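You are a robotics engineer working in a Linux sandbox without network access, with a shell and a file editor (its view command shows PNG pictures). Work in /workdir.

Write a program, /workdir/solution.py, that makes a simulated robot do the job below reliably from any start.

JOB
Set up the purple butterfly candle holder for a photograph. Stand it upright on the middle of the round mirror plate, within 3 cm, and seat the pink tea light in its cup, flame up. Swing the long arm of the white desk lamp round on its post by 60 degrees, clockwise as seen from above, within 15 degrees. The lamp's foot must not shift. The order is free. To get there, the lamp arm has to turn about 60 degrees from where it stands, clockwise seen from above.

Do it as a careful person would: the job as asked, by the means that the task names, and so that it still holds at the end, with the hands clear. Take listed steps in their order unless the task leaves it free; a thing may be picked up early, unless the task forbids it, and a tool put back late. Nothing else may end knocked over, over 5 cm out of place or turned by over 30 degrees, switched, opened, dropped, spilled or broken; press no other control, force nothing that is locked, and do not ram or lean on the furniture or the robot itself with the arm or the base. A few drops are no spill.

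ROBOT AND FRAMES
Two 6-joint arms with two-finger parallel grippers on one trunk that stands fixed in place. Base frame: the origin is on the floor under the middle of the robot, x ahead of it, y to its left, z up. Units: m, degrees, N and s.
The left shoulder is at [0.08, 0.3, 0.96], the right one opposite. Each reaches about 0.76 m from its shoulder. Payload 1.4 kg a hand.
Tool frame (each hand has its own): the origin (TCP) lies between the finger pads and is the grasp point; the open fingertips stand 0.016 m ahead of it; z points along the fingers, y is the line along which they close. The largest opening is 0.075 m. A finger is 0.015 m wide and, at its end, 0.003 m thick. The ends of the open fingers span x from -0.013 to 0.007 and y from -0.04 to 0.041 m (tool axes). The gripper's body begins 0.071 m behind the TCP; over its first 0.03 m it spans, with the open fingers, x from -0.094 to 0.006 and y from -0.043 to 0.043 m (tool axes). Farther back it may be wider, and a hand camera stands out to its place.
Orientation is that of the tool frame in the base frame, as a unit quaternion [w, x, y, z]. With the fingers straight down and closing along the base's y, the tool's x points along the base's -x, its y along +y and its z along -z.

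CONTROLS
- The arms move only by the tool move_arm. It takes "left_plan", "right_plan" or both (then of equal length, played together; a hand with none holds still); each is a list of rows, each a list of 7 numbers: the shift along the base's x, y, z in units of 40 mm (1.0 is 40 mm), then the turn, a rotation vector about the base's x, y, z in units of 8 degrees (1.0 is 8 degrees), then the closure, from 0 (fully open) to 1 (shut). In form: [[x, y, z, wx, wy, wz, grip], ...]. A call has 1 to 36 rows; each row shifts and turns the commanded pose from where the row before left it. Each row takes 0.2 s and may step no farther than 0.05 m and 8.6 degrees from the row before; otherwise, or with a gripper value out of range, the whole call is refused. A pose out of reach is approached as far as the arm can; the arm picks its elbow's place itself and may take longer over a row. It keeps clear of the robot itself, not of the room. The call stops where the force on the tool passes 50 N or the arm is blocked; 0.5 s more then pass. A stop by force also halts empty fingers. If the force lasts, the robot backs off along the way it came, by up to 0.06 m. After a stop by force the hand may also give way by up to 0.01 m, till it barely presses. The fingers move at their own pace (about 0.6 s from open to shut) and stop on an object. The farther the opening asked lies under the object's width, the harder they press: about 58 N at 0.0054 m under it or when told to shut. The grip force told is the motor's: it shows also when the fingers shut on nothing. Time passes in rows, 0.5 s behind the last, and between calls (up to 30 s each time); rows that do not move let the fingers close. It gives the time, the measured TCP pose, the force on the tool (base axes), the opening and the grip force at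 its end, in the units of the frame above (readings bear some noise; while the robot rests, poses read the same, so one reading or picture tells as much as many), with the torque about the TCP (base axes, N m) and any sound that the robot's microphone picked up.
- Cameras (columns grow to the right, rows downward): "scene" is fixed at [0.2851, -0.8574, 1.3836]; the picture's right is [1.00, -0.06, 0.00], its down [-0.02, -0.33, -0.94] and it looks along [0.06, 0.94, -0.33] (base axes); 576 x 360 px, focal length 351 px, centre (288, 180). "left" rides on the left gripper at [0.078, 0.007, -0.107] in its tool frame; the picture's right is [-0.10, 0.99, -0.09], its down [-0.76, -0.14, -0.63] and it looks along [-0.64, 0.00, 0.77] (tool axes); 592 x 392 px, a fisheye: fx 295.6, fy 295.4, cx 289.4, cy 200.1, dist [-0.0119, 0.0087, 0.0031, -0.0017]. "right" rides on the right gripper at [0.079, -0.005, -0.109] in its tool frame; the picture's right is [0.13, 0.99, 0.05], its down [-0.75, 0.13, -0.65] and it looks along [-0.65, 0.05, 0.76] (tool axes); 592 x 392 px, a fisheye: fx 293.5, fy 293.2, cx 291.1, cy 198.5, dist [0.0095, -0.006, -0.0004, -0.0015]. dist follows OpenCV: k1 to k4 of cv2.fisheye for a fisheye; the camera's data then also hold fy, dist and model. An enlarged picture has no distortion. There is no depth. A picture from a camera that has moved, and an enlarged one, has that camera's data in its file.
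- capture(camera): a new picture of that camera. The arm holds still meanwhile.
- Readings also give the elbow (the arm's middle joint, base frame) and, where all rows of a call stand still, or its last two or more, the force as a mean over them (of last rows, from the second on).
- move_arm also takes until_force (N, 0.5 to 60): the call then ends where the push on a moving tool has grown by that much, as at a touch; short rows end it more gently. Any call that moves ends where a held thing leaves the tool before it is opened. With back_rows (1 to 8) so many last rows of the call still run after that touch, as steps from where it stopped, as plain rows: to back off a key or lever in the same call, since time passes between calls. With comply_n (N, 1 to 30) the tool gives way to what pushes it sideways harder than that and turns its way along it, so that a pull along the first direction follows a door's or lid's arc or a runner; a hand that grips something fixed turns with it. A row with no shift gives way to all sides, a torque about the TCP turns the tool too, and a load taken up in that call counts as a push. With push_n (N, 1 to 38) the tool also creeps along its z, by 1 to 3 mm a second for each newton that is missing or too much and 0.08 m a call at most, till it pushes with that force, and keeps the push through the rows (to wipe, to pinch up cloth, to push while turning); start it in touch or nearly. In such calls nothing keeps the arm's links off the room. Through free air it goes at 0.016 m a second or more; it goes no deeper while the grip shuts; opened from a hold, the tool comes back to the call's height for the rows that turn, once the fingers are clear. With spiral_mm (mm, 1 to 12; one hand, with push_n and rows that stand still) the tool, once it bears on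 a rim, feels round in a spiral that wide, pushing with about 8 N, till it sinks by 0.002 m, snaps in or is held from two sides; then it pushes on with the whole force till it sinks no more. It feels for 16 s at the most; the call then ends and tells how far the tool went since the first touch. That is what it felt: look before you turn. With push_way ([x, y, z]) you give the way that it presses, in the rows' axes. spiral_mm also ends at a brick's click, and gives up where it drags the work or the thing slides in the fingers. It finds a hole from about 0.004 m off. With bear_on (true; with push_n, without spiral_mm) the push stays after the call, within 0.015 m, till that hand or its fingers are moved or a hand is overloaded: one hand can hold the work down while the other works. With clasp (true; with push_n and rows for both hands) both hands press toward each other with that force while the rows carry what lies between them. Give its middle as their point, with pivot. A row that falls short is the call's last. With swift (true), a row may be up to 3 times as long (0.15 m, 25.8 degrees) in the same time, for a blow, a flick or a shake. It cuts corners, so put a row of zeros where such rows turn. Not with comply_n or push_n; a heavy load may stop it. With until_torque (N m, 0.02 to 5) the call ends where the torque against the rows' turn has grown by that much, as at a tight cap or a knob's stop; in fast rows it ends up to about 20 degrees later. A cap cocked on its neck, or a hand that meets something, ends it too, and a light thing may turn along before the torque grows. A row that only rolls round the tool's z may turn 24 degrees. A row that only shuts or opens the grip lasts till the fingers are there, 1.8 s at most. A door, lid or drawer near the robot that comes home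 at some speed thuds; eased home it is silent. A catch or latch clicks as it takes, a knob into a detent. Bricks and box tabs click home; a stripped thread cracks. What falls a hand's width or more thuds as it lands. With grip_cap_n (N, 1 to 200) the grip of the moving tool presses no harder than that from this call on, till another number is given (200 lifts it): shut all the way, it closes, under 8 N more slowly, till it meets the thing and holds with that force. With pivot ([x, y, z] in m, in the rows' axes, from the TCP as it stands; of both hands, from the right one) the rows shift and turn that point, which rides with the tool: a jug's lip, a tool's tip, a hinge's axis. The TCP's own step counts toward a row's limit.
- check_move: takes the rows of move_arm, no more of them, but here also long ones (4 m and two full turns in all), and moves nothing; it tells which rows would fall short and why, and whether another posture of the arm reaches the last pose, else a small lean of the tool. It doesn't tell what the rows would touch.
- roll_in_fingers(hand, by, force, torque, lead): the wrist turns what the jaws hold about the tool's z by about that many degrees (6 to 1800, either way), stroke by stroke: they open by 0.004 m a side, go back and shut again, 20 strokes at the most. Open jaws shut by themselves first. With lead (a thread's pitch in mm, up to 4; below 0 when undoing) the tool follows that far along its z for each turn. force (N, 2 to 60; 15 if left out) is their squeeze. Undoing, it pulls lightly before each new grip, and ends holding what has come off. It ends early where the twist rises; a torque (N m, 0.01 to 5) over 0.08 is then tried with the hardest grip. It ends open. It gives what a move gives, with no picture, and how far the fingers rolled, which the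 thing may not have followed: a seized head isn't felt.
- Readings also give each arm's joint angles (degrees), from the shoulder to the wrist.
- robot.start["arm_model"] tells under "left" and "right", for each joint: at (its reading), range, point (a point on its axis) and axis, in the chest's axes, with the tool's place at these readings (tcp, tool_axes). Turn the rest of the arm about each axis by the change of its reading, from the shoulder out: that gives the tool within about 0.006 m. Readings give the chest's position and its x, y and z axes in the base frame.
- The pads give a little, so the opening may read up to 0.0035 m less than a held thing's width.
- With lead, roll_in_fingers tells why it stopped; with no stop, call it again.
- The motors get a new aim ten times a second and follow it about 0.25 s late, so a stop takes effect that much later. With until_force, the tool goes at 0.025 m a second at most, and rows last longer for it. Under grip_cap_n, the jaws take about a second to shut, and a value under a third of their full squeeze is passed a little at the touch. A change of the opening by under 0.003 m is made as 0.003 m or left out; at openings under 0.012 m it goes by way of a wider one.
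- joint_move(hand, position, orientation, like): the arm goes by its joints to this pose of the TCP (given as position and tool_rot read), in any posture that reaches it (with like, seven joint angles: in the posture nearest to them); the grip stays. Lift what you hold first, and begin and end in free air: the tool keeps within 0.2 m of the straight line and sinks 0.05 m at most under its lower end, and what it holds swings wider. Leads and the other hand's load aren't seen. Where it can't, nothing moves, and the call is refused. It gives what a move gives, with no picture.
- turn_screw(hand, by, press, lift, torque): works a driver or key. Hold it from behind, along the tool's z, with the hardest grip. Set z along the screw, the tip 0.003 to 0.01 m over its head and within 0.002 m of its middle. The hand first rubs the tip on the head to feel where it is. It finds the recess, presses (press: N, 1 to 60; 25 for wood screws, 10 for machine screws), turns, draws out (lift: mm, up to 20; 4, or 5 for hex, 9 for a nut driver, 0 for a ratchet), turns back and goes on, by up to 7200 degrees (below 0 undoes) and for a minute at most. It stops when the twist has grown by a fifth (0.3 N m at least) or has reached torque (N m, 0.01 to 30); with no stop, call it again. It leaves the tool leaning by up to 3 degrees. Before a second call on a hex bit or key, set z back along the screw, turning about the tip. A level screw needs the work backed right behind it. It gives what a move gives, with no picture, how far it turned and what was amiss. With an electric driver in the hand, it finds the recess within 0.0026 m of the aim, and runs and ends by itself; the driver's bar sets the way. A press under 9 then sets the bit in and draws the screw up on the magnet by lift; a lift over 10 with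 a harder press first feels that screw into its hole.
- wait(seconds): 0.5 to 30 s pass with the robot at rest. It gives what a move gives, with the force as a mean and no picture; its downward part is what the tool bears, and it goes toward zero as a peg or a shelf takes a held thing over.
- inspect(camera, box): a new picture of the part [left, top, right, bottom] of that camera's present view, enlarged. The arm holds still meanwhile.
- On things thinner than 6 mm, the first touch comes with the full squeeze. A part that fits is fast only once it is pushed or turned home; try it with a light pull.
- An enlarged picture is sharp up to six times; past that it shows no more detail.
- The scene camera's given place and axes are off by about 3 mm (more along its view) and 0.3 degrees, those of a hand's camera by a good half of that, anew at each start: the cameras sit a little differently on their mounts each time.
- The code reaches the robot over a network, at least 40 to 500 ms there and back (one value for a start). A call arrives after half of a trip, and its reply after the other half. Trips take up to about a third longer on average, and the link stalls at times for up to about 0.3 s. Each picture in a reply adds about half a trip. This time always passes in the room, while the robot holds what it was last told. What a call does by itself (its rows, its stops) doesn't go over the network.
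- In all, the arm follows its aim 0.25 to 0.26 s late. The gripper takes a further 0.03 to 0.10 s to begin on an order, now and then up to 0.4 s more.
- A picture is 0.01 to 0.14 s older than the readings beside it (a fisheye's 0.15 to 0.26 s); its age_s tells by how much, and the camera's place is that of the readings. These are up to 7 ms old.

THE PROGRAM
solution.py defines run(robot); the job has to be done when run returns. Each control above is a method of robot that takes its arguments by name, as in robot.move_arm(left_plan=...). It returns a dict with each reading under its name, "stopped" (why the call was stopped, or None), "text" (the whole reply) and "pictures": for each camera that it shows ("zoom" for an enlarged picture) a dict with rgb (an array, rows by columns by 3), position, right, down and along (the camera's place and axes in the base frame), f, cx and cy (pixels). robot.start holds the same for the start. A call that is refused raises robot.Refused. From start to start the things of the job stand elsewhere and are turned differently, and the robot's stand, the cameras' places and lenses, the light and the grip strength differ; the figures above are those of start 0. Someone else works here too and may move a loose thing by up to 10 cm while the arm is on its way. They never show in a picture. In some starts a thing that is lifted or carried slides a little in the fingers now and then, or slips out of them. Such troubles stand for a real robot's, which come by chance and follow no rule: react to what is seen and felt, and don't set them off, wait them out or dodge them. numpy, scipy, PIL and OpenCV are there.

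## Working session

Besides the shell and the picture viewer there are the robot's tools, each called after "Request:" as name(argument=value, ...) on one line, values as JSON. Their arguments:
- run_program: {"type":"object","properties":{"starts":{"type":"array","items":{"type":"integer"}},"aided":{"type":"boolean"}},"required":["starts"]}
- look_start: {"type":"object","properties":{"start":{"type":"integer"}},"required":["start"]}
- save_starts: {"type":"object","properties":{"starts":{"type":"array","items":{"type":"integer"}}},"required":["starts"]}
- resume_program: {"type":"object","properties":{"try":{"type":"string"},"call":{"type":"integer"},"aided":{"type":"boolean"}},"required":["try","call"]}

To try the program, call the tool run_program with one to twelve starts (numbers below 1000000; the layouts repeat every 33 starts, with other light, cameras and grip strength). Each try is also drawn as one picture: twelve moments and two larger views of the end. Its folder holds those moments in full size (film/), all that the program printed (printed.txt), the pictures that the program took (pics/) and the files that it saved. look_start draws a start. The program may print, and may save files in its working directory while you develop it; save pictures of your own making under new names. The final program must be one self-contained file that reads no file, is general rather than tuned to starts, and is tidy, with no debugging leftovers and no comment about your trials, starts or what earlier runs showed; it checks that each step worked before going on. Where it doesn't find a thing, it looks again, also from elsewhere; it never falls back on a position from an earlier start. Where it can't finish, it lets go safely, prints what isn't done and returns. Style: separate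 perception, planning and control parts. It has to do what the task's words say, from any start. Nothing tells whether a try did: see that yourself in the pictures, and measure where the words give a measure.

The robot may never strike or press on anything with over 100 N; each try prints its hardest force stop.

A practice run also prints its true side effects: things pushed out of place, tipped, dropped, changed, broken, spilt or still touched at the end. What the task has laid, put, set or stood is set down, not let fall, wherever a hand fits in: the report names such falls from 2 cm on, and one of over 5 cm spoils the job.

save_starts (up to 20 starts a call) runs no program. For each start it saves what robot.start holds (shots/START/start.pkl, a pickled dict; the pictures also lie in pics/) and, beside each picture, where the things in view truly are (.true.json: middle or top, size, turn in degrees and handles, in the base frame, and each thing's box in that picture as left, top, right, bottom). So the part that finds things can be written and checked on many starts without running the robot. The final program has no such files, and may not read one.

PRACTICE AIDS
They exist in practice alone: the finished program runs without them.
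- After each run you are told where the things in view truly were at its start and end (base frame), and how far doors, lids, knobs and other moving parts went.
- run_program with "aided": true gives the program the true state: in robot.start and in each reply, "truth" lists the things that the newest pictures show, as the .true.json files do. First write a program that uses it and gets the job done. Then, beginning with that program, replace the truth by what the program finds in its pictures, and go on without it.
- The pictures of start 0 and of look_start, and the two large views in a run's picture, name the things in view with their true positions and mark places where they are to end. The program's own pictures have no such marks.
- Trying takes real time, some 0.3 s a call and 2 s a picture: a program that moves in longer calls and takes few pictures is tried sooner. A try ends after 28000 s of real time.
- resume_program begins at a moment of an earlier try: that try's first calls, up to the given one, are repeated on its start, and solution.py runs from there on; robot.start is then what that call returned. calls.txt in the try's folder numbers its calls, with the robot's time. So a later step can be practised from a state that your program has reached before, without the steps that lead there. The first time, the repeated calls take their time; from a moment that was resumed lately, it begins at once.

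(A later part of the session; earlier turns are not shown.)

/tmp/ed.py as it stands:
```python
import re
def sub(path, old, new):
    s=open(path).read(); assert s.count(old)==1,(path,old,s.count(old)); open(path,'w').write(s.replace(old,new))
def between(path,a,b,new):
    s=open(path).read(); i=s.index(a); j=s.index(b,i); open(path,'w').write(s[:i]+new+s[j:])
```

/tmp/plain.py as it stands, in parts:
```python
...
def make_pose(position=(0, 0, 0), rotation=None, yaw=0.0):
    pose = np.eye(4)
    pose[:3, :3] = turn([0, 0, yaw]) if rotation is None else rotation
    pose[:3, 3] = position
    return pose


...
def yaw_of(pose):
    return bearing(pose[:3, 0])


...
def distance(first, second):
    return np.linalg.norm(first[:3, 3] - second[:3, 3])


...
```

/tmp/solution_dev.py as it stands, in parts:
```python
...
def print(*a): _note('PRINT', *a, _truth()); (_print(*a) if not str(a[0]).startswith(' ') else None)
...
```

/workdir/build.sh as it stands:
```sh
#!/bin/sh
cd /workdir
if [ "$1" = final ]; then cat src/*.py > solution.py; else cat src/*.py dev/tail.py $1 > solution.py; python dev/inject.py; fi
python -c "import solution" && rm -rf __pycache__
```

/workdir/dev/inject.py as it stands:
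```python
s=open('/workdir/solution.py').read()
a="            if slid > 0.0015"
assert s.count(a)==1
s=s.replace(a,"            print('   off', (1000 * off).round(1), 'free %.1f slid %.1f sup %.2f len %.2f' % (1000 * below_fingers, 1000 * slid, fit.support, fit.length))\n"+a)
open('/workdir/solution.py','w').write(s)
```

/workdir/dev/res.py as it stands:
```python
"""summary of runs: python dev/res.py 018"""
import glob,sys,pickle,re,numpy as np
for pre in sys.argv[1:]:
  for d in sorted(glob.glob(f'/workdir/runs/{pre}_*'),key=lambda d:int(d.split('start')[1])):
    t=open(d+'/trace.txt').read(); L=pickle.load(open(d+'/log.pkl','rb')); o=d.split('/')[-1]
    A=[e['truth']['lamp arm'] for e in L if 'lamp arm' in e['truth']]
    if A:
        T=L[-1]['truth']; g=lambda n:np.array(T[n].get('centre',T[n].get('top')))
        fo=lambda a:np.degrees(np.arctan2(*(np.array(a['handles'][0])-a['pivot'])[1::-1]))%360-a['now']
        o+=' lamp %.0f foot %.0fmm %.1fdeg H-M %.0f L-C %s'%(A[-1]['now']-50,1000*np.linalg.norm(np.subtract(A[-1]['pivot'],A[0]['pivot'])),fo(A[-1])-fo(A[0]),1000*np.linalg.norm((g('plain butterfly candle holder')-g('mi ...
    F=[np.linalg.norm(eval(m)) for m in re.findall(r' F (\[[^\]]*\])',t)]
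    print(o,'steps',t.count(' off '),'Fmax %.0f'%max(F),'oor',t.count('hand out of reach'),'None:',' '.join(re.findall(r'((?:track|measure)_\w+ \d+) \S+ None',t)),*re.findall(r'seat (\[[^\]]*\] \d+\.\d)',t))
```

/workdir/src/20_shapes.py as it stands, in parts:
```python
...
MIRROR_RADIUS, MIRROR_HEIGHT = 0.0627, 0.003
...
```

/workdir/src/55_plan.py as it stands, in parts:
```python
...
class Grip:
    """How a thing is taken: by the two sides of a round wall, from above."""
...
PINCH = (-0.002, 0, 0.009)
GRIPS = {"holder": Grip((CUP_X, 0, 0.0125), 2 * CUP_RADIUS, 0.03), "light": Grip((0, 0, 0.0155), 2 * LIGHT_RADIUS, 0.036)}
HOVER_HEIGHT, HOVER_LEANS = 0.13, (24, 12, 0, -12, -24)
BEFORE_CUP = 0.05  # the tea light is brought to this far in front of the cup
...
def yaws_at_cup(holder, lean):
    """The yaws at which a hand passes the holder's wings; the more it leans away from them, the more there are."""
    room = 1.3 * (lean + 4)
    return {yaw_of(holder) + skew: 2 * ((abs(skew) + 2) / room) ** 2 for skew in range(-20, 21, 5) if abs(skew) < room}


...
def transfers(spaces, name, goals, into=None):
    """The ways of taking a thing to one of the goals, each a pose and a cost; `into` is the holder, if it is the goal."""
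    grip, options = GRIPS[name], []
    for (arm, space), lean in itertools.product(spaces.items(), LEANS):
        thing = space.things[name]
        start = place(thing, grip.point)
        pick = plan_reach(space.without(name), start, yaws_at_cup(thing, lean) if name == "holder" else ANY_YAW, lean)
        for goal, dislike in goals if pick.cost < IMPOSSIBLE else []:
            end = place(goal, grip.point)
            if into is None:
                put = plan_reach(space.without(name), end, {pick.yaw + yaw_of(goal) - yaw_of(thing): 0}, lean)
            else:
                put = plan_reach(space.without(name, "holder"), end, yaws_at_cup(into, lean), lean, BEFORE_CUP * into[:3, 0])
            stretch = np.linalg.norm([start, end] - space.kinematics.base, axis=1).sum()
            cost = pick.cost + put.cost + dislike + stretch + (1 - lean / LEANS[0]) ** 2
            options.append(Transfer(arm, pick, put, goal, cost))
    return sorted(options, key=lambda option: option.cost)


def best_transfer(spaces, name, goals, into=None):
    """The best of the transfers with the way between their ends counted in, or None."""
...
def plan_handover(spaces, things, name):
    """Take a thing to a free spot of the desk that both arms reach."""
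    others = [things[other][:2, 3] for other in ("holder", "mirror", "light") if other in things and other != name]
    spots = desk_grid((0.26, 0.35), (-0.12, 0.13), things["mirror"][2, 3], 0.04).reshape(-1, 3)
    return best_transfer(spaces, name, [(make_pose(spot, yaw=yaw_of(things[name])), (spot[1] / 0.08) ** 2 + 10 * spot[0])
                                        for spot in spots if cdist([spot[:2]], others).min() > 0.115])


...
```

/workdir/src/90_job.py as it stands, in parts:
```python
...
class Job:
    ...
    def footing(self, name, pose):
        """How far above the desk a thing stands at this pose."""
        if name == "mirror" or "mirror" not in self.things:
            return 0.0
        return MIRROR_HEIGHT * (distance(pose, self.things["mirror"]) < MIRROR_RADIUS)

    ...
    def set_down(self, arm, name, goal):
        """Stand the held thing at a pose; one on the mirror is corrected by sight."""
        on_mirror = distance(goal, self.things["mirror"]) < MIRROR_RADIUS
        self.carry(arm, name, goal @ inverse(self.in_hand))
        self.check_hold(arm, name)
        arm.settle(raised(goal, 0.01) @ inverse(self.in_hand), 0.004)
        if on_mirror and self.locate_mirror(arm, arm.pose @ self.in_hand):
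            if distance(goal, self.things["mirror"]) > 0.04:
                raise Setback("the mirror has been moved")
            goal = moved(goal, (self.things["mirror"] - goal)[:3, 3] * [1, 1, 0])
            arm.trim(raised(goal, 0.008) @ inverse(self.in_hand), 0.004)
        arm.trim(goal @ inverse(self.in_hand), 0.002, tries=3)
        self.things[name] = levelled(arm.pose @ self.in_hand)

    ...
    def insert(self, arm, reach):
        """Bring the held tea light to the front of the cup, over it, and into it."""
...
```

```bash
cd /workdir && cat > /tmp/e.py <<'EOF'
import sys,re; sys.path.insert(0,'dev')
from ed import *
sub('src/55_plan.py','''0.03), "light": Grip(''','''0.03),
         "light": Grip(''')
sub('src/55_plan.py','''The ways of taking a thing to one of the goals, each a pose and a cost; `into` is the holder, if it is the goal.''','''The ways of taking a thing to one of the goals (a pose and a cost each), which may lie in the holder `into`.''')
sub('src/55_plan.py','''yaws_at_cup(into, lean), lean, BEFORE_CUP * into[:3, 0])''','''yaws_at_cup(into, lean), lean,
                                 before=BEFORE_CUP * into[:3, 0])''')
between('src/55_plan.py','''    return best_transfer(spaces, name, [(make_pose(spot''','''

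FORK =''','''    goals = [(make_pose(spot, yaw=yaw_of(things[name])), (spot[1] / 0.08) ** 2 + 10 * spot[0])
             for spot in spots if cdist([spot[:2]], others).min() > 0.115]
    return best_transfer(spaces, name, goals)
''')
sub('src/55_plan.py','things["mirror"][2, 3], 0.04)','min(things[other][2, 3] for other in loose), 0.04)')
sub('src/55_plan.py','''    others = [things[other][:2, 3] for other in ("holder", "mirror", "light") if other in things and other != name]
''','''    loose = things.keys() & {"holder", "mirror", "light"}
    others = [things[other][:2, 3] for other in loose - {name}]
''')
sub('src/90_job.py','''on_mirror = distance(goal, self.things["mirror"]) < MIRROR_RADIUS''','''on_mirror = self.footing(name, goal) > 0''')
EOF
python /tmp/e.py; ./build.sh; awk 'length>120 {print FILENAME": "FNR": "$0}' src/*.py; python -c "
import random; random.seed(1)
print([33*random.randrange(100,30000)+l for l in (0,4,5,6,7,8,9,13,14,15)])"
```

```text
[148566, 618787, 919649, 870810, 829198, 71519, 279123, 130792, 539036, 826170]
```

Request:
run_program(starts=[148566,618787,919649,870810,829198,71519,279123,130792,539036,826170], aided=false)

```text
start 148566: the program ran to its end; ended at 205 s after 109 calls; force stops 0; side effects: none; picture: runs/028_start148566/film.png
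truly, at the start (base frame, m): plain butterfly candle holder middle [0.249, -0.064, 0.812], turned -92.0 degrees; mirror candle plate top [0.293, 0.089, 0.761], turned -100.0 degrees; pink battery tea light middle [0.235, 0.336, 0.777], turned -122.0 degrees; plain holder cup top [0.257, -0.064, 0.762], turned -84.0 degrees; lamp arm middle [0.7, 0.011, 1.17], turned to 50.0 degrees (shut -60.0, open 60.0); hot glue stick middle [0.537, 0.25, 0.871], turned 3.0 degrees; hot glue stick middle [0.436, 0.419, 0.762], turned 90.0 degrees; cordless glue gun middle [0.595, 0.253, 0.824], turned 3.0 degrees; glue gun trigger middle [0.577, 0.252, 0.836], slid to -0.0 (shut 0.0, open 0.008); hot glue stick middle [0.445, 0.477, 0.762], turned 111.0 degrees; silicone glue mat middle [0.59, 0.289, 0.759], turned -94.0 degrees; glue stick tray middle [0.457, 0.094, 0.767], turned -59.0 degrees; hot glue stick middle [0.469, 0.096, 0.764], turned -59.0 degrees; hot glue stick middle [0.457, 0.092, 0.764], turned -59.0 degrees; hot glue stick middle [0.445, 0.087, 0.764], turned -59.0 degrees; mirror candle plate middle [0.293, 0.089, 0.76], turned -100.0 degrees
truly, at the end (base frame, m): plain butterfly candle holder middle [0.291, 0.094, 0.815], turned -105.0 degrees; mirror candle plate top [0.293, 0.089, 0.761], turned -100.0 degrees; pink battery tea light middle [0.299, 0.091, 0.784], turned -137.0 degrees; plain holder cup top [0.298, 0.092, 0.765], turned -97.0 degrees; lamp arm middle [0.662, 0.229, 1.17], turned to -9.4 degrees (shut -60.0, open 60.0); hot glue stick middle [0.436, 0.419, 0.762], turned 90.0 degrees; hot glue stick middle [0.537, 0.25, 0.871], turned 3.0 degrees; hot glue stick middle [0.445, 0.477, 0.762], turned 111.0 degrees; glue gun switch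 middle [0.557, 0.251, 0.891], slid to 0.0 (shut 0.0, open 0.007); mirror candle plate middle [0.293, 0.089, 0.76], turned -100.0 degrees; glue gun trigger middle [0.577, 0.252, 0.836], slid to -0.0 (shut 0.0, open 0.008); cordless glue gun middle [0.595, 0.253, 0.824], turned 3.0 degrees; hot glue stick middle [0.445, 0.087, 0.764], turned -59.0 degrees; glue stick tray middle [0.457, 0.094, 0.767], turned -59.0 degrees; hot glue stick middle [0.457, 0.092, 0.764], turned -59.0 degrees; hot glue stick middle [0.469, 0.096, 0.764], turned -59.0 degrees
truly, parts that move: lamp arm turns from -60 (shut) to 60 (open) degrees: 50 at the start, -9.4 to 50 on the way, -9.4 at the end; glue gun trigger slides from 0 (shut) to 8 (open) mm: -0 at the start, -0 to -0 on the way, -0 at the end; glue gun switch slides from 0 (shut) to 7 (open) mm: 0 at the start, 0 to 0 on the way, 0 at the end
All done.

start 618787: the program ran to its end; ended at 192 s after 109 calls; force stops 0; side effects: none; picture: runs/028_start618787/film.png
truly, at the start (base frame, m): plain butterfly candle holder middle [0.416, -0.138, 0.822], turned -79.0 degrees; mirror candle plate top [0.371, 0.011, 0.771], turned 128.0 degrees; pink battery tea light middle [0.482, 0.201, 0.787], turned 173.0 degrees; plain holder cup top [0.424, -0.137, 0.772], turned -71.0 degrees; lamp arm middle [0.725, -0.159, 1.18], turned to 50.0 degrees (shut -60.0, open 60.0); hot glue stick middle [0.525, 0.284, 0.772], turned 113.0 degrees; hot glue stick middle [0.602, 0.293, 0.773], turned 122.0 degrees; hot glue stick middle [0.592, 0.123, 0.881], turned -8.0 degrees; glue gun switch middle [0.612, 0.121, 0.901], slid to 0.0 (shut 0.0, open 0.007); hot glue stick middle [0.513, -0.06, 0.774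], turned -99.0 degrees; hot glue stick middle [0.525, -0.064, 0.774], turned -99.0 degrees; glue stick tray middle [0.527, -0.062, 0.778], turned -99.0 degrees; hot glue stick middle [0.538, -0.068, 0.774], turned -99.0 degrees; glue gun charger cord middle [0.663, -0.225, 0.777]; cordless glue gun middle [0.649, 0.116, 0.834], turned -8.0 degrees; glue gun trigger middle [0.631, 0.118, 0.846], slid to -0.0 (shut 0.0, open 0.008)
truly, at the end (base frame, m): plain butterfly candle holder middle [0.364, 0.005, 0.825], turned -14.0 degrees; mirror candle plate top [0.371, 0.011, 0.771], turned 128.0 degrees; pink battery tea light middle [0.366, 0.012, 0.794], turned -158.0 degrees; plain holder cup top [0.366, 0.013, 0.775], turned -6.0 degrees; lamp arm middle [0.728, 0.065, 1.18], turned to -10.0 degrees (shut -60.0, open 60.0); hot glue stick middle [0.525, 0.284, 0.772], turned 113.0 degrees; mirror candle plate middle [0.371, 0.011, 0.77], turned 128.0 degrees; hot glue stick middle [0.602, 0.293, 0.773], turned 122.0 degrees; hot glue stick middle [0.592, 0.123, 0.881], turned -8.0 degrees; glue gun switch middle [0.612, 0.121, 0.901], slid to 0.0 (shut 0.0, open 0.007)
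truly, parts that move: lamp arm turns from -60 (shut) to 60 (open) degrees: 50 at the start, -10 to 50 on the way, -10 at the end; glue gun switch slides from 0 (shut) to 7 (open) mm: 0 at the start, 0 to 0 on the way, 0 at the end; glue gun trigger slides from 0 (shut) to 8 (open) mm: -0 at the start, -0 to -0 on the way, -0 at the end; spray paint button slides from 0 (shut) to 2 (open) mm: -0 at the start, -0 to -0 on the way, -0 at the end
All done.

start 919649: the program ran to its end; ended at 229 s after 107 calls; force stops 0; side effects: none; picture: runs/028_start919649/film.png
truly, at the start (base frame, m): plain butterfly candle holder middle [0.356, -0.222, 0.819], turned -75.0 degrees; mirror candle plate top [0.318, 0.044, 0.768], turned 43.0 degrees; pink battery tea light middle [0.389, 0.337, 0.784], turned 83.0 degrees; plain holder cup top [0.363, -0.22, 0.769], turned -67.0 degrees; lamp arm middle [0.729, -0.083, 1.177], turned to 50.0 degrees (shut -60.0, open 60.0); hot glue stick middle [0.468, 0.374, 0.769], turned 77.0 degrees; hot glue stick middle [0.535, 0.321, 0.77], turned 140.0 degrees; hot glue stick middle [0.548, 0.165, 0.878], turned 21.0 degrees; glue gun switch middle [0.567, 0.172, 0.898], slid to 0.0 (shut 0.0, open 0.007); cordless glue gun middle [0.603, 0.186, 0.831], turned 21.0 degrees; glue gun trigger middle [0.585, 0.179, 0.843], slid to -0.0 (shut 0.0, open 0.008); silicone glue mat middle [0.586, 0.219, 0.766], turned -77.0 degrees; mirror candle plate middle [0.318, 0.044, 0.767], turned 43.0 degrees; hot glue stick middle [0.497, -0.024, 0.771], turned -102.0 degrees; hot glue stick middle [0.485, -0.02, 0.771], turned -102.0 degrees; hot glue stick middle [0.474, -0.015, 0.771], turned -102.0 degrees
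truly, at the end (base frame, m): plain butterfly candle holder middle [0.317, 0.041, 0.822], turned -76.0 degrees; mirror candle plate top [0.318, 0.044, 0.768], turned 43.0 degrees; pink battery tea light middle [0.323, 0.042, 0.791], turned 98.0 degrees; plain holder cup top [0.324, 0.043, 0.772], turned -68.0 degrees; lamp arm middle [0.704, 0.137, 1.177], turned to -9.5 degrees (shut -60.0, open 60.0); hot glue stick middle [0.468, 0.374, 0.769], turned 77.0 degrees; hot glue stick middle [0.548, 0.165, 0.878], turned 21.0 degrees; hot glue stick middle [0.535, 0.321, 0.77], turned 140.0 degrees; mirror candle plate middle [0.318, 0.044, 0.767], turned 43.0 degrees; cordless glue gun middle [0.603, 0.186, 0.831], turned 21.0 degrees; silicone glue mat middle [0.586, 0.219, 0.766], turned -77.0 degrees
truly, parts that move: lamp arm turns from -60 (shut) to 60 (open) degrees: 50 at the start, -9.5 to 50 on the way, -9.5 at the end; glue gun switch slides from 0 (shut) to 7 (open) mm: 0 at the start, 0 to 0 on the way, 0 at the end; glue gun trigger slides from 0 (shut) to 8 (open) mm: -0 at the start, -0 to -0 on the way, -0 at the end; spray paint button slides from 0 (shut) to 2 (open) mm: -0 at the start, -0 to -0 on the way, -0 at the end
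All done.

start 870810: the program ran to its end; ended at 208 s after 127 calls; force stops 0; side effects: none; picture: runs/028_start870810/film.png
truly, at the start (base frame, m): plain butterfly candle holder middle [0.305, -0.256, 0.806], turned -87.0 degrees; mirror candle plate top [0.339, 0.021, 0.755], turned -26.0 degrees; pink battery tea light middle [0.381, 0.256, 0.771], turned -144.0 degrees; plain holder cup top [0.313, -0.256, 0.756], turned -79.0 degrees; lamp arm middle [0.72, -0.059, 1.164], turned to 50.0 degrees (shut -60.0, open 60.0); hot glue stick middle [0.456, 0.385, 0.756], turned 126.0 degrees; hot glue stick middle [0.549, 0.361, 0.757], turned 172.0 degrees; glue gun trigger middle [0.591, 0.187, 0.83], slid to -0.0 (shut 0.0, open 0.008); cordless glue gun middle [0.608, 0.194, 0.818], turned 23.0 degrees; silicone glue mat middle [0.59, 0.226, 0.753], turned -74.0 degrees; hot glue stick middle [0.464, -0.045, 0.758], turned -89.0 degrees; hot glue stick middle [0.476, -0.047, 0.758], turned -89.0 degrees; hot glue stick middle [0.489, -0.049, 0.758], turned -89.0 degrees; glue stick tray middle [0.477, -0.045, 0.762], turned -89.0 degrees; mirror candle plate middle [0.339, 0.021, 0.754], turned -26.0 degrees; jewelled butterfly candle holder middle [0.531, 0.569, 0.771], turned 152.0 degrees
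truly, at the end (base frame, m): plain butterfly candle holder middle [0.333, 0.022, 0.809], turned -79.0 degrees; mirror candle plate top [0.339, 0.021, 0.755], turned -26.0 degrees; pink battery tea light middle [0.342, 0.024, 0.778], turned -155.0 degrees; plain holder cup top [0.341, 0.024, 0.759], turned -71.0 degrees; lamp arm middle [0.683, 0.164, 1.164], turned to -10.6 degrees (shut -60.0, open 60.0); hot glue stick middle [0.456, 0.385, 0.756], turned 126.0 degrees; hot glue stick middle [0.555, 0.171, 0.865], turned 23.0 degrees; hot glue stick middle [0.549, 0.361, 0.757], turned 172.0 degrees; mirror candle plate middle [0.339, 0.021, 0.754], turned -26.0 degrees; cordless glue gun middle [0.608, 0.194, 0.818], turned 23.0 degrees; hot glue stick middle [0.464, -0.045, 0.758], turned -89.0 degrees; hot glue stick middle [0.476, -0.047, 0.758], turned -89.0 degrees
truly, parts that move: lamp arm turns from -60 (shut) to 60 (open) degrees: 50 at the start, -10.6 to 50 on the way, -10.6 at the end; glue gun trigger slides from 0 (shut) to 8 (open) mm: -0 at the start, -0 to -0 on the way, -0 at the end; glue gun switch slides from 0 (shut) to 7 (open) mm: 0 at the start, 0 to 0 on the way, 0 at the end
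All done.

start 829198: the program ran to its end; ended at 215 s after 115 calls; force stops 0; side effects: none; picture: runs/028_start829198/film.png
truly, at the start (base frame, m): plain butterfly candle holder middle [0.263, -0.187, 0.814], turned -88.0 degrees; mirror candle plate top [0.348, -0.01, 0.764], turned -134.0 degrees; pink battery tea light middle [0.345, 0.21, 0.779], turned 34.0 degrees; plain holder cup top [0.271, -0.187, 0.765], turned -80.0 degrees; lamp arm middle [0.698, -0.17, 1.173], turned to 50.0 degrees (shut -60.0, open 60.0); hot glue stick middle [0.513, 0.279, 0.765], turned 150.0 degrees; hot glue stick middle [0.526, 0.315, 0.764], turned 130.0 degrees; glue gun charger middle [0.538, -0.142, 0.771], turned -44.0 degrees; hot glue stick middle [0.477, -0.083, 0.766], turned -118.0 degrees; hot glue stick middle [0.467, -0.077, 0.766], turned -116.0 degrees; hot glue stick middle [0.458, -0.072, 0.766], turned -114.0 degrees; glue stick tray middle [0.461, -0.065, 0.769], turned -120.0 degrees; glue gun charger cord middle [0.639, -0.241, 0.77]; hot glue stick middle [0.569, 0.09, 0.874], turned 28.0 degrees; glue gun switch middle [0.587, 0.099, 0.894], slid to 0.0 (shut 0.0, open 0.007); silicone glue mat middle [0.6, 0.147, 0.762], turned -69.0 degrees
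truly, at the end (base frame, m): plain butterfly candle holder middle [0.343, -0.008, 0.817], turned -91.0 degrees; mirror candle plate top [0.344, -0.008, 0.764], turned -134.0 degrees; pink battery tea light middle [0.351, -0.008, 0.786], turned 32.0 degrees; plain holder cup top [0.351, -0.008, 0.768], turned -83.0 degrees; lamp arm middle [0.691, 0.055, 1.173], turned to -7.7 degrees (shut -60.0, open 60.0); hot glue stick middle [0.513, 0.279, 0.765], turned 150.0 degrees; hot glue stick middle [0.526, 0.315, 0.764], turned 130.0 degrees; hot glue stick middle [0.458, -0.072, 0.766], turned -114.0 degrees; hot glue stick middle [0.467, -0.077, 0.766], turned -116.0 degrees; hot glue stick middle [0.477, -0.083, 0.766], turned -118.0 degrees; glue stick tray middle [0.461, -0.065, 0.769], turned -120.0 degrees; mirror candle plate middle [0.344, -0.008, 0.762], turned -134.0 degrees; glue gun charger middle [0.538, -0.142, 0.771], turned -44.0 degrees; hot glue stick middle [0.569, 0.09, 0.874], turned 28.0 degrees
truly, parts that move: lamp arm turns from -60 (shut) to 60 (open) degrees: 50 at the start, -7.7 to 50 on the way, -7.7 at the end; glue gun switch slides from 0 (shut) to 7 (open) mm: 0 at the start, 0 to 0 on the way, 0 at the end; glue gun trigger slides from 0 (shut) to 8 (open) mm: -0 at the start, -0 to -0 on the way, -0 at the end; spray paint button slides from 0 (shut) to 2 (open) mm: -0 at the start, -0 to -0 on the way, -0 at the end
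All done.

start 71519: the program ran to its end; ended at 195 s after 132 calls; force stops 0; side effects: none; picture: runs/028_start71519/film.png
truly, at the start (base frame, m): plain butterfly candle holder middle [0.388, -0.08, 0.81], turned -87.0 degrees; mirror candle plate top [0.255, -0.028, 0.76], turned 40.0 degrees; pink battery tea light middle [0.243, 0.256, 0.775], turned 170.0 degrees; plain holder cup top [0.396, -0.079, 0.761], turned -79.0 degrees; lamp arm middle [0.695, -0.042, 1.169], turned to 50.0 degrees (shut -60.0, open 60.0); hot glue stick middle [0.428, 0.202, 0.869], turned 2.0 degrees; glue gun trigger middle [0.468, 0.203, 0.834], slid to -0.0 (shut 0.0, open 0.008); cordless glue gun middle [0.486, 0.204, 0.822], turned 2.0 degrees; silicone glue mat middle [0.482, 0.24, 0.757], turned -96.0 degrees; hot glue stick middle [0.501, 0.368, 0.761], turned 132.0 degrees; hot glue stick middle [0.548, 0.381, 0.761], turned 138.0 degrees; hot glue stick middle [0.468, 0.013, 0.762], turned -87.0 degrees; glue stick tray middle [0.481, 0.013, 0.766], turned -87.0 degrees; glue gun charger cord middle [0.638, -0.12, 0.766]; hot glue stick middle [0.48, 0.011, 0.762], turned -87.0 degrees; hot glue stick middle [0.492, 0.01, 0.762], turned -87.0 degrees
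truly, at the end (base frame, m): plain butterfly candle holder middle [0.251, -0.03, 0.813], turned -91.0 degrees; mirror candle plate top [0.255, -0.028, 0.76], turned 40.0 degrees; pink battery tea light middle [0.26, -0.031, 0.782], turned 141.0 degrees; plain holder cup top [0.259, -0.03, 0.764], turned -83.0 degrees; lamp arm middle [0.664, 0.178, 1.169], turned to -9.6 degrees (shut -60.0, open 60.0); hot glue stick middle [0.428, 0.202, 0.869], turned 2.0 degrees; glue gun switch middle [0.448, 0.202, 0.89], slid to 0.0 (shut 0.0, open 0.007); glue gun trigger middle [0.468, 0.203, 0.834], slid to -0.0 (shut 0.0, open 0.008); cordless glue gun middle [0.486, 0.204, 0.822], turned 2.0 degrees; hot glue stick middle [0.501, 0.368, 0.761], turned 132.0 degrees; silicone glue mat middle [0.482, 0.24, 0.757], turned -96.0 degrees; mirror candle plate middle [0.255, -0.028, 0.758], turned 40.0 degrees; hot glue stick middle [0.548, 0.381, 0.761], turned 138.0 degrees
truly, parts that move: lamp arm turns from -60 (shut) to 60 (open) degrees: 50 at the start, -9.6 to 50 on the way, -9.6 at the end; glue gun trigger slides from 0 (shut) to 8 (open) mm: -0 at the start, -0 to -0 on the way, -0 at the end; glue gun switch slides from 0 (shut) to 7 (open) mm: 0 at the start, 0 to 0 on the way, 0 at the end
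All done.

start 279123: the program ran to its end; ended at 213 s after 119 calls; force stops 0; side effects: none; picture: runs/028_start279123/film.png
truly, at the start (base frame, m): plain butterfly candle holder middle [0.29, -0.258, 0.815], turned -96.0 degrees; mirror candle plate top [0.284, -0.032, 0.764], turned -106.0 degrees; pink battery tea light middle [0.339, 0.122, 0.78], turned 4.0 degrees; plain holder cup top [0.298, -0.259, 0.765], turned -88.0 degrees; lamp arm middle [0.731, -0.121, 1.173], turned to 50.0 degrees (shut -60.0, open 60.0); hot glue stick middle [0.539, 0.253, 0.766], turned 128.0 degrees; hot glue stick middle [0.562, 0.315, 0.766], turned 102.0 degrees; hot glue stick middle [0.545, 0.149, 0.874], turned -11.0 degrees; glue gun switch middle [0.565, 0.145, 0.894], slid to 0.0 (shut 0.0, open 0.007); hot glue stick middle [0.487, -0.106, 0.767], turned -85.0 degrees; hot glue stick middle [0.499, -0.107, 0.767], turned -85.0 degrees; glue stick tray middle [0.5, -0.105, 0.771], turned -85.0 degrees; cordless glue gun middle [0.602, 0.137, 0.827], turned -11.0 degrees; hot glue stick middle [0.512, -0.108, 0.767], turned -85.0 degrees; glue gun trigger middle [0.584, 0.141, 0.839], slid to -0.0 (shut 0.0, open 0.008); silicone glue mat middle [0.606, 0.174, 0.762], turned -109.0 degrees
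truly, at the end (base frame, m): plain butterfly candle holder middle [0.278, -0.03, 0.818], turned -90.0 degrees; mirror candle plate top [0.284, -0.032, 0.764], turned -106.0 degrees; pink battery tea light middle [0.286, -0.031, 0.787], turned -62.0 degrees; plain holder cup top [0.286, -0.03, 0.768], turned -82.0 degrees; lamp arm middle [0.705, 0.102, 1.173], turned to -6.7 degrees (shut -60.0, open 60.0); hot glue stick middle [0.545, 0.149, 0.874], turned -11.0 degrees; mirror candle plate middle [0.284, -0.032, 0.763], turned -106.0 degrees; hot glue stick middle [0.539, 0.253, 0.766], turned 128.0 degrees; glue gun switch middle [0.565, 0.145, 0.894], slid to 0.0 (shut 0.0, open 0.007); hot glue stick middle [0.487, -0.106, 0.767], turned -85.0 degrees; hot glue stick middle [0.562, 0.315, 0.766], turned 102.0 degrees; hot glue stick middle [0.499, -0.107, 0.767], turned -85.0 degrees; glue stick tray middle [0.5, -0.105, 0.771], turned -85.0 degrees; hot glue stick middle [0.512, -0.108, 0.767], turned -85.0 degrees; cordless glue gun middle [0.602, 0.137, 0.827], turned -11.0 degrees; glue gun trigger middle [0.584, 0.141, 0.839], slid to -0.0 (shut 0.0, open 0.008)
truly, parts that move: lamp arm turns from -60 (shut) to 60 (open) degrees: 50 at the start, -6.7 to 50 on the way, -6.7 at the end; glue gun switch slides from 0 (shut) to 7 (open) mm: 0 at the start, 0 to 0 on the way, 0 at the end; glue gun trigger slides from 0 (shut) to 8 (open) mm: -0 at the start, -0 to -0 on the way, -0 at the end; spray paint button slides from 0 (shut) to 2 (open) mm: -0 at the start, -0 to -0 on the way, -0 at the end
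Setback: the light isn't where it was.
All done.

start 130792: the program ran to its end; ended at 186 s after 102 calls; force stops 0; side effects: none; picture: runs/028_start130792/film.png
truly, at the start (base frame, m): plain butterfly candle holder middle [0.508, -0.21, 0.82], turned -65.0 degrees; mirror candle plate top [0.293, 0.062, 0.77], turned 78.0 degrees; pink battery tea light middle [0.317, 0.308, 0.785], turned 172.0 degrees; plain holder cup top [0.515, -0.206, 0.771], turned -57.0 degrees; lamp arm middle [0.749, -0.075, 1.178], turned to 50.0 degrees (shut -60.0, open 60.0); hot glue stick middle [0.475, 0.319, 0.771], turned 120.0 degrees; hot glue stick middle [0.532, 0.354, 0.771], turned 152.0 degrees; silicone glue mat middle [0.612, 0.24, 0.767], turned -37.0 degrees; hot glue stick middle [0.617, 0.174, 0.879], turned 60.0 degrees; glue gun switch middle [0.627, 0.192, 0.9], slid to 0.0 (shut 0.0, open 0.007); cordless glue gun middle [0.646, 0.225, 0.832], turned 60.0 degrees; mirror candle plate middle [0.293, 0.062, 0.768], turned 78.0 degrees; hot glue stick middle [0.489, -0.031, 0.772], turned -60.0 degrees; hot glue stick middle [0.5, -0.027, 0.772], turned -60.0 degrees; glue stick tray middle [0.5, -0.025, 0.776], turned -60.0 degrees; hot glue stick middle [0.51, -0.023, 0.772], turned -60.0 degrees
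truly, at the end (base frame, m): plain butterfly candle holder middle [0.285, 0.062, 0.823], turned -105.0 degrees; mirror candle plate top [0.293, 0.063, 0.77], turned 78.0 degrees; pink battery tea light middle [0.293, 0.059, 0.792], turned 156.0 degrees; plain holder cup top [0.293, 0.06, 0.774], turned -97.0 degrees; lamp arm middle [0.709, 0.141, 1.178], turned to -8.9 degrees (shut -60.0, open 60.0); hot glue stick middle [0.475, 0.319, 0.771], turned 120.0 degrees; mirror candle plate middle [0.293, 0.063, 0.768], turned 78.0 degrees; hot glue stick middle [0.532, 0.354, 0.771], turned 152.0 degrees; glue gun switch middle [0.627, 0.192, 0.9], slid to 0.0 (shut 0.0, open 0.007); hot glue stick middle [0.617, 0.174, 0.879], turned 60.0 degrees; glue gun trigger middle [0.637, 0.209, 0.844], slid to -0.0 (shut 0.0, open 0.008); cordless glue gun middle [0.646, 0.225, 0.832], turned 60.0 degrees; silicone glue mat middle [0.612, 0.24, 0.767], turned -37.0 degrees; jewelled butterfly candle holder middle [0.561, 0.55, 0.785], turned 157.0 degrees
truly, parts that move: lamp arm turns from -60 (shut) to 60 (open) degrees: 50 at the start, -8.9 to 50 on the way, -8.9 at the end; glue gun switch slides from 0 (shut) to 7 (open) mm: 0 at the start, 0 to 0 on the way, 0 at the end; glue gun trigger slides from 0 (shut) to 8 (open) mm: -0 at the start, -0 to -0 on the way, -0 at the end; spray paint button slides from 0 (shut) to 2 (open) mm: -0 at the start, -0 to -0 on the way, -0 at the end
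All done.

start 539036: the program ran to its end; ended at 199 s after 106 calls; force stops 0; side effects: none; picture: runs/028_start539036/film.png
truly, at the start (base frame, m): plain butterfly candle holder middle [0.318, -0.276, 0.821], turned -106.0 degrees; mirror candle plate top [0.303, 0.002, 0.771], turned 158.0 degrees; pink battery tea light middle [0.303, 0.174, 0.786], turned 29.0 degrees; plain holder cup top [0.326, -0.279, 0.772], turned -98.0 degrees; lamp arm middle [0.737, -0.189, 1.179], turned to 50.0 degrees (shut -60.0, open 60.0); hot glue stick middle [0.584, 0.277, 0.772], turned 85.0 degrees; hot glue stick middle [0.508, -0.134, 0.773], turned -76.0 degrees; hot glue stick middle [0.52, -0.133, 0.773], turned -76.0 degrees; glue stick tray middle [0.521, -0.131, 0.777], turned -76.0 degrees; hot glue stick middle [0.533, -0.132, 0.773], turned -76.0 degrees; hot glue stick middle [0.54, 0.076, 0.88], turned -4.0 degrees; glue gun switch middle [0.56, 0.074, 0.9], slid to 0.0 (shut 0.0, open 0.007); hot glue stick middle [0.649, 0.229, 0.772], turned 71.0 degrees; cordless glue gun middle [0.598, 0.071, 0.833], turned -4.0 degrees; glue gun trigger middle [0.58, 0.073, 0.845], slid to -0.0 (shut 0.0, open 0.008); silicone glue mat middle [0.597, 0.108, 0.768], turned -102.0 degrees
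truly, at the end (base frame, m): plain butterfly candle holder middle [0.3, -0.005, 0.824], turned -75.0 degrees; mirror candle plate top [0.303, 0.002, 0.771], turned 158.0 degrees; pink battery tea light middle [0.308, -0.004, 0.793], turned 45.0 degrees; plain holder cup top [0.308, -0.003, 0.775], turned -67.0 degrees; lamp arm middle [0.744, 0.034, 1.179], turned to -10.0 degrees (shut -60.0, open 60.0); mirror candle plate middle [0.303, 0.002, 0.769], turned 158.0 degrees; hot glue stick middle [0.54, 0.076, 0.88], turned -4.0 degrees; hot glue stick middle [0.508, -0.134, 0.773], turned -76.0 degrees; hot glue stick middle [0.584, 0.277, 0.772], turned 85.0 degrees; hot glue stick middle [0.52, -0.133, 0.773], turned -76.0 degrees; glue stick tray middle [0.521, -0.131, 0.777], turned -76.0 degrees; hot glue stick middle [0.533, -0.132, 0.773], turned -76.0 degrees
truly, parts that move: lamp arm turns from -60 (shut) to 60 (open) degrees: 50 at the start, -10 to 50 on the way, -10 at the end; glue gun switch slides from 0 (shut) to 7 (open) mm: 0 at the start, 0 to 0 on the way, 0 at the end; glue gun trigger slides from 0 (shut) to 8 (open) mm: -0 at the start, -0 to -0 on the way, -0 at the end; spray paint button slides from 0 (shut) to 2 (open) mm: -0 at the start, -0 to -0 on the way, -0 at the end
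All done.

start 826170: the program ran to its end; ended at 216 s after 100 calls; force stops 0; side effects: none; picture: runs/028_start826170/film.png
truly, at the start (base frame, m): plain butterfly candle holder middle [0.361, -0.212, 0.812], turned -84.0 degrees; mirror candle plate top [0.311, -0.039, 0.761], turned -62.0 degrees; pink battery tea light middle [0.365, 0.292, 0.777], turned -147.0 degrees; plain holder cup top [0.369, -0.211, 0.762], turned -76.0 degrees; lamp arm middle [0.683, -0.049, 1.17], turned to 50.0 degrees (shut -60.0, open 60.0); hot glue stick middle [0.394, 0.371, 0.762], turned 165.0 degrees; hot glue stick middle [0.481, 0.189, 0.871], turned 10.0 degrees; glue gun trigger middle [0.52, 0.196, 0.836], slid to -0.0 (shut 0.0, open 0.008); cordless glue gun middle [0.538, 0.2, 0.824], turned 10.0 degrees; hot glue stick middle [0.479, 0.394, 0.762], turned 120.0 degrees; silicone glue mat middle [0.528, 0.235, 0.759], turned -87.0 degrees; mirror candle plate middle [0.311, -0.039, 0.76], turned -62.0 degrees; glue stick tray middle [0.403, 0.018, 0.768], turned -79.0 degrees; glue gun charger cord middle [0.63, -0.128, 0.767]; hot glue stick middle [0.402, 0.016, 0.764], turned -79.0 degrees; hot glue stick middle [0.414, 0.016, 0.764], turned -79.0 degrees
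truly, at the end (base frame, m): plain butterfly candle holder middle [0.31, -0.038, 0.815], turned -61.0 degrees; mirror candle plate top [0.311, -0.039, 0.761], turned -62.0 degrees; pink battery tea light middle [0.317, -0.036, 0.784], turned -131.0 degrees; plain holder cup top [0.317, -0.035, 0.765], turned -53.0 degrees; lamp arm middle [0.644, 0.169, 1.17], turned to -9.3 degrees (shut -60.0, open 60.0); hot glue stick middle [0.394, 0.371, 0.762], turned 165.0 degrees; hot glue stick middle [0.481, 0.189, 0.871], turned 10.0 degrees; glue gun switch middle [0.501, 0.193, 0.891], slid to 0.0 (shut 0.0, open 0.007); hot glue stick middle [0.479, 0.394, 0.762], turned 120.0 degrees; glue gun trigger middle [0.52, 0.196, 0.836], slid to -0.0 (shut 0.0, open 0.008); cordless glue gun middle [0.538, 0.2, 0.824], turned 10.0 degrees; silicone glue mat middle [0.528, 0.235, 0.759], turned -87.0 degrees; mirror candle plate middle [0.311, -0.039, 0.76], turned -62.0 degrees; jewelled butterfly candle holder middle [0.493, 0.574, 0.777], turned 160.0 degrees; hot glue stick middle [0.391, 0.016, 0.764], turned -79.0 degrees; glue stick tray middle [0.403, 0.018, 0.768], turned -79.0 degrees
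truly, parts that move: lamp arm turns from -60 (shut) to 60 (open) degrees: 50 at the start, -9.3 to 50 on the way, -9.3 at the end; glue gun trigger slides from 0 (shut) to 8 (open) mm: -0 at the start, -0 to -0 on the way, -0 at the end; glue gun switch slides from 0 (shut) to 7 (open) mm: 0 at the start, 0 to 0 on the way, 0 at the end
All done.
```

```bash
cd /workdir && cat build.sh && ./build.sh final && wc solution.py && python -m pyflakes solution.py; python -c "import ast;ast.parse(open('solution.py').read())"; grep -n "open(\|pickle\|truth\|import " solution.py; python dev/res.py 028
```

```text
#!/bin/sh
cd /workdir
if [ "$1" = final ]; then cat src/*.py > solution.py; else cat src/*.py dev/tail.py $1 > solution.py; python dev/inject.py; fi
python -c "import solution" && rm -rf __pycache__
 1658  8990 78462 solution.py
6:import itertools
7:from contextlib import contextmanager, suppress
8:from dataclasses import dataclass, replace
10:import cv2
11:import numpy as np
12:from scipy.spatial.distance import cdist
13:from scipy.spatial.transform import Rotation
028_start71519 steps 22 Fmax 8 oor 0 None: 
028_start130792 steps 7 Fmax 7 oor 0 None: 
028_start148566 steps 7 Fmax 13 oor 0 None: 
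028_start279123 steps 6 Fmax 9 oor 0 None: track_light 23
028_start539036 steps 6 Fmax 11 oor 0 None: 
028_start618787 steps 9 Fmax 12 oor 0 None: 
028_start826170 steps 6 Fmax 10 oor 0 None: 
028_start829198 steps 10 Fmax 9 oor 0 None: 
028_start870810 steps 16 Fmax 12 oor 0 None: 
028_start919649 steps 8 Fmax 8 oor 0 None: 
python3.13: No module named pyflakes
```

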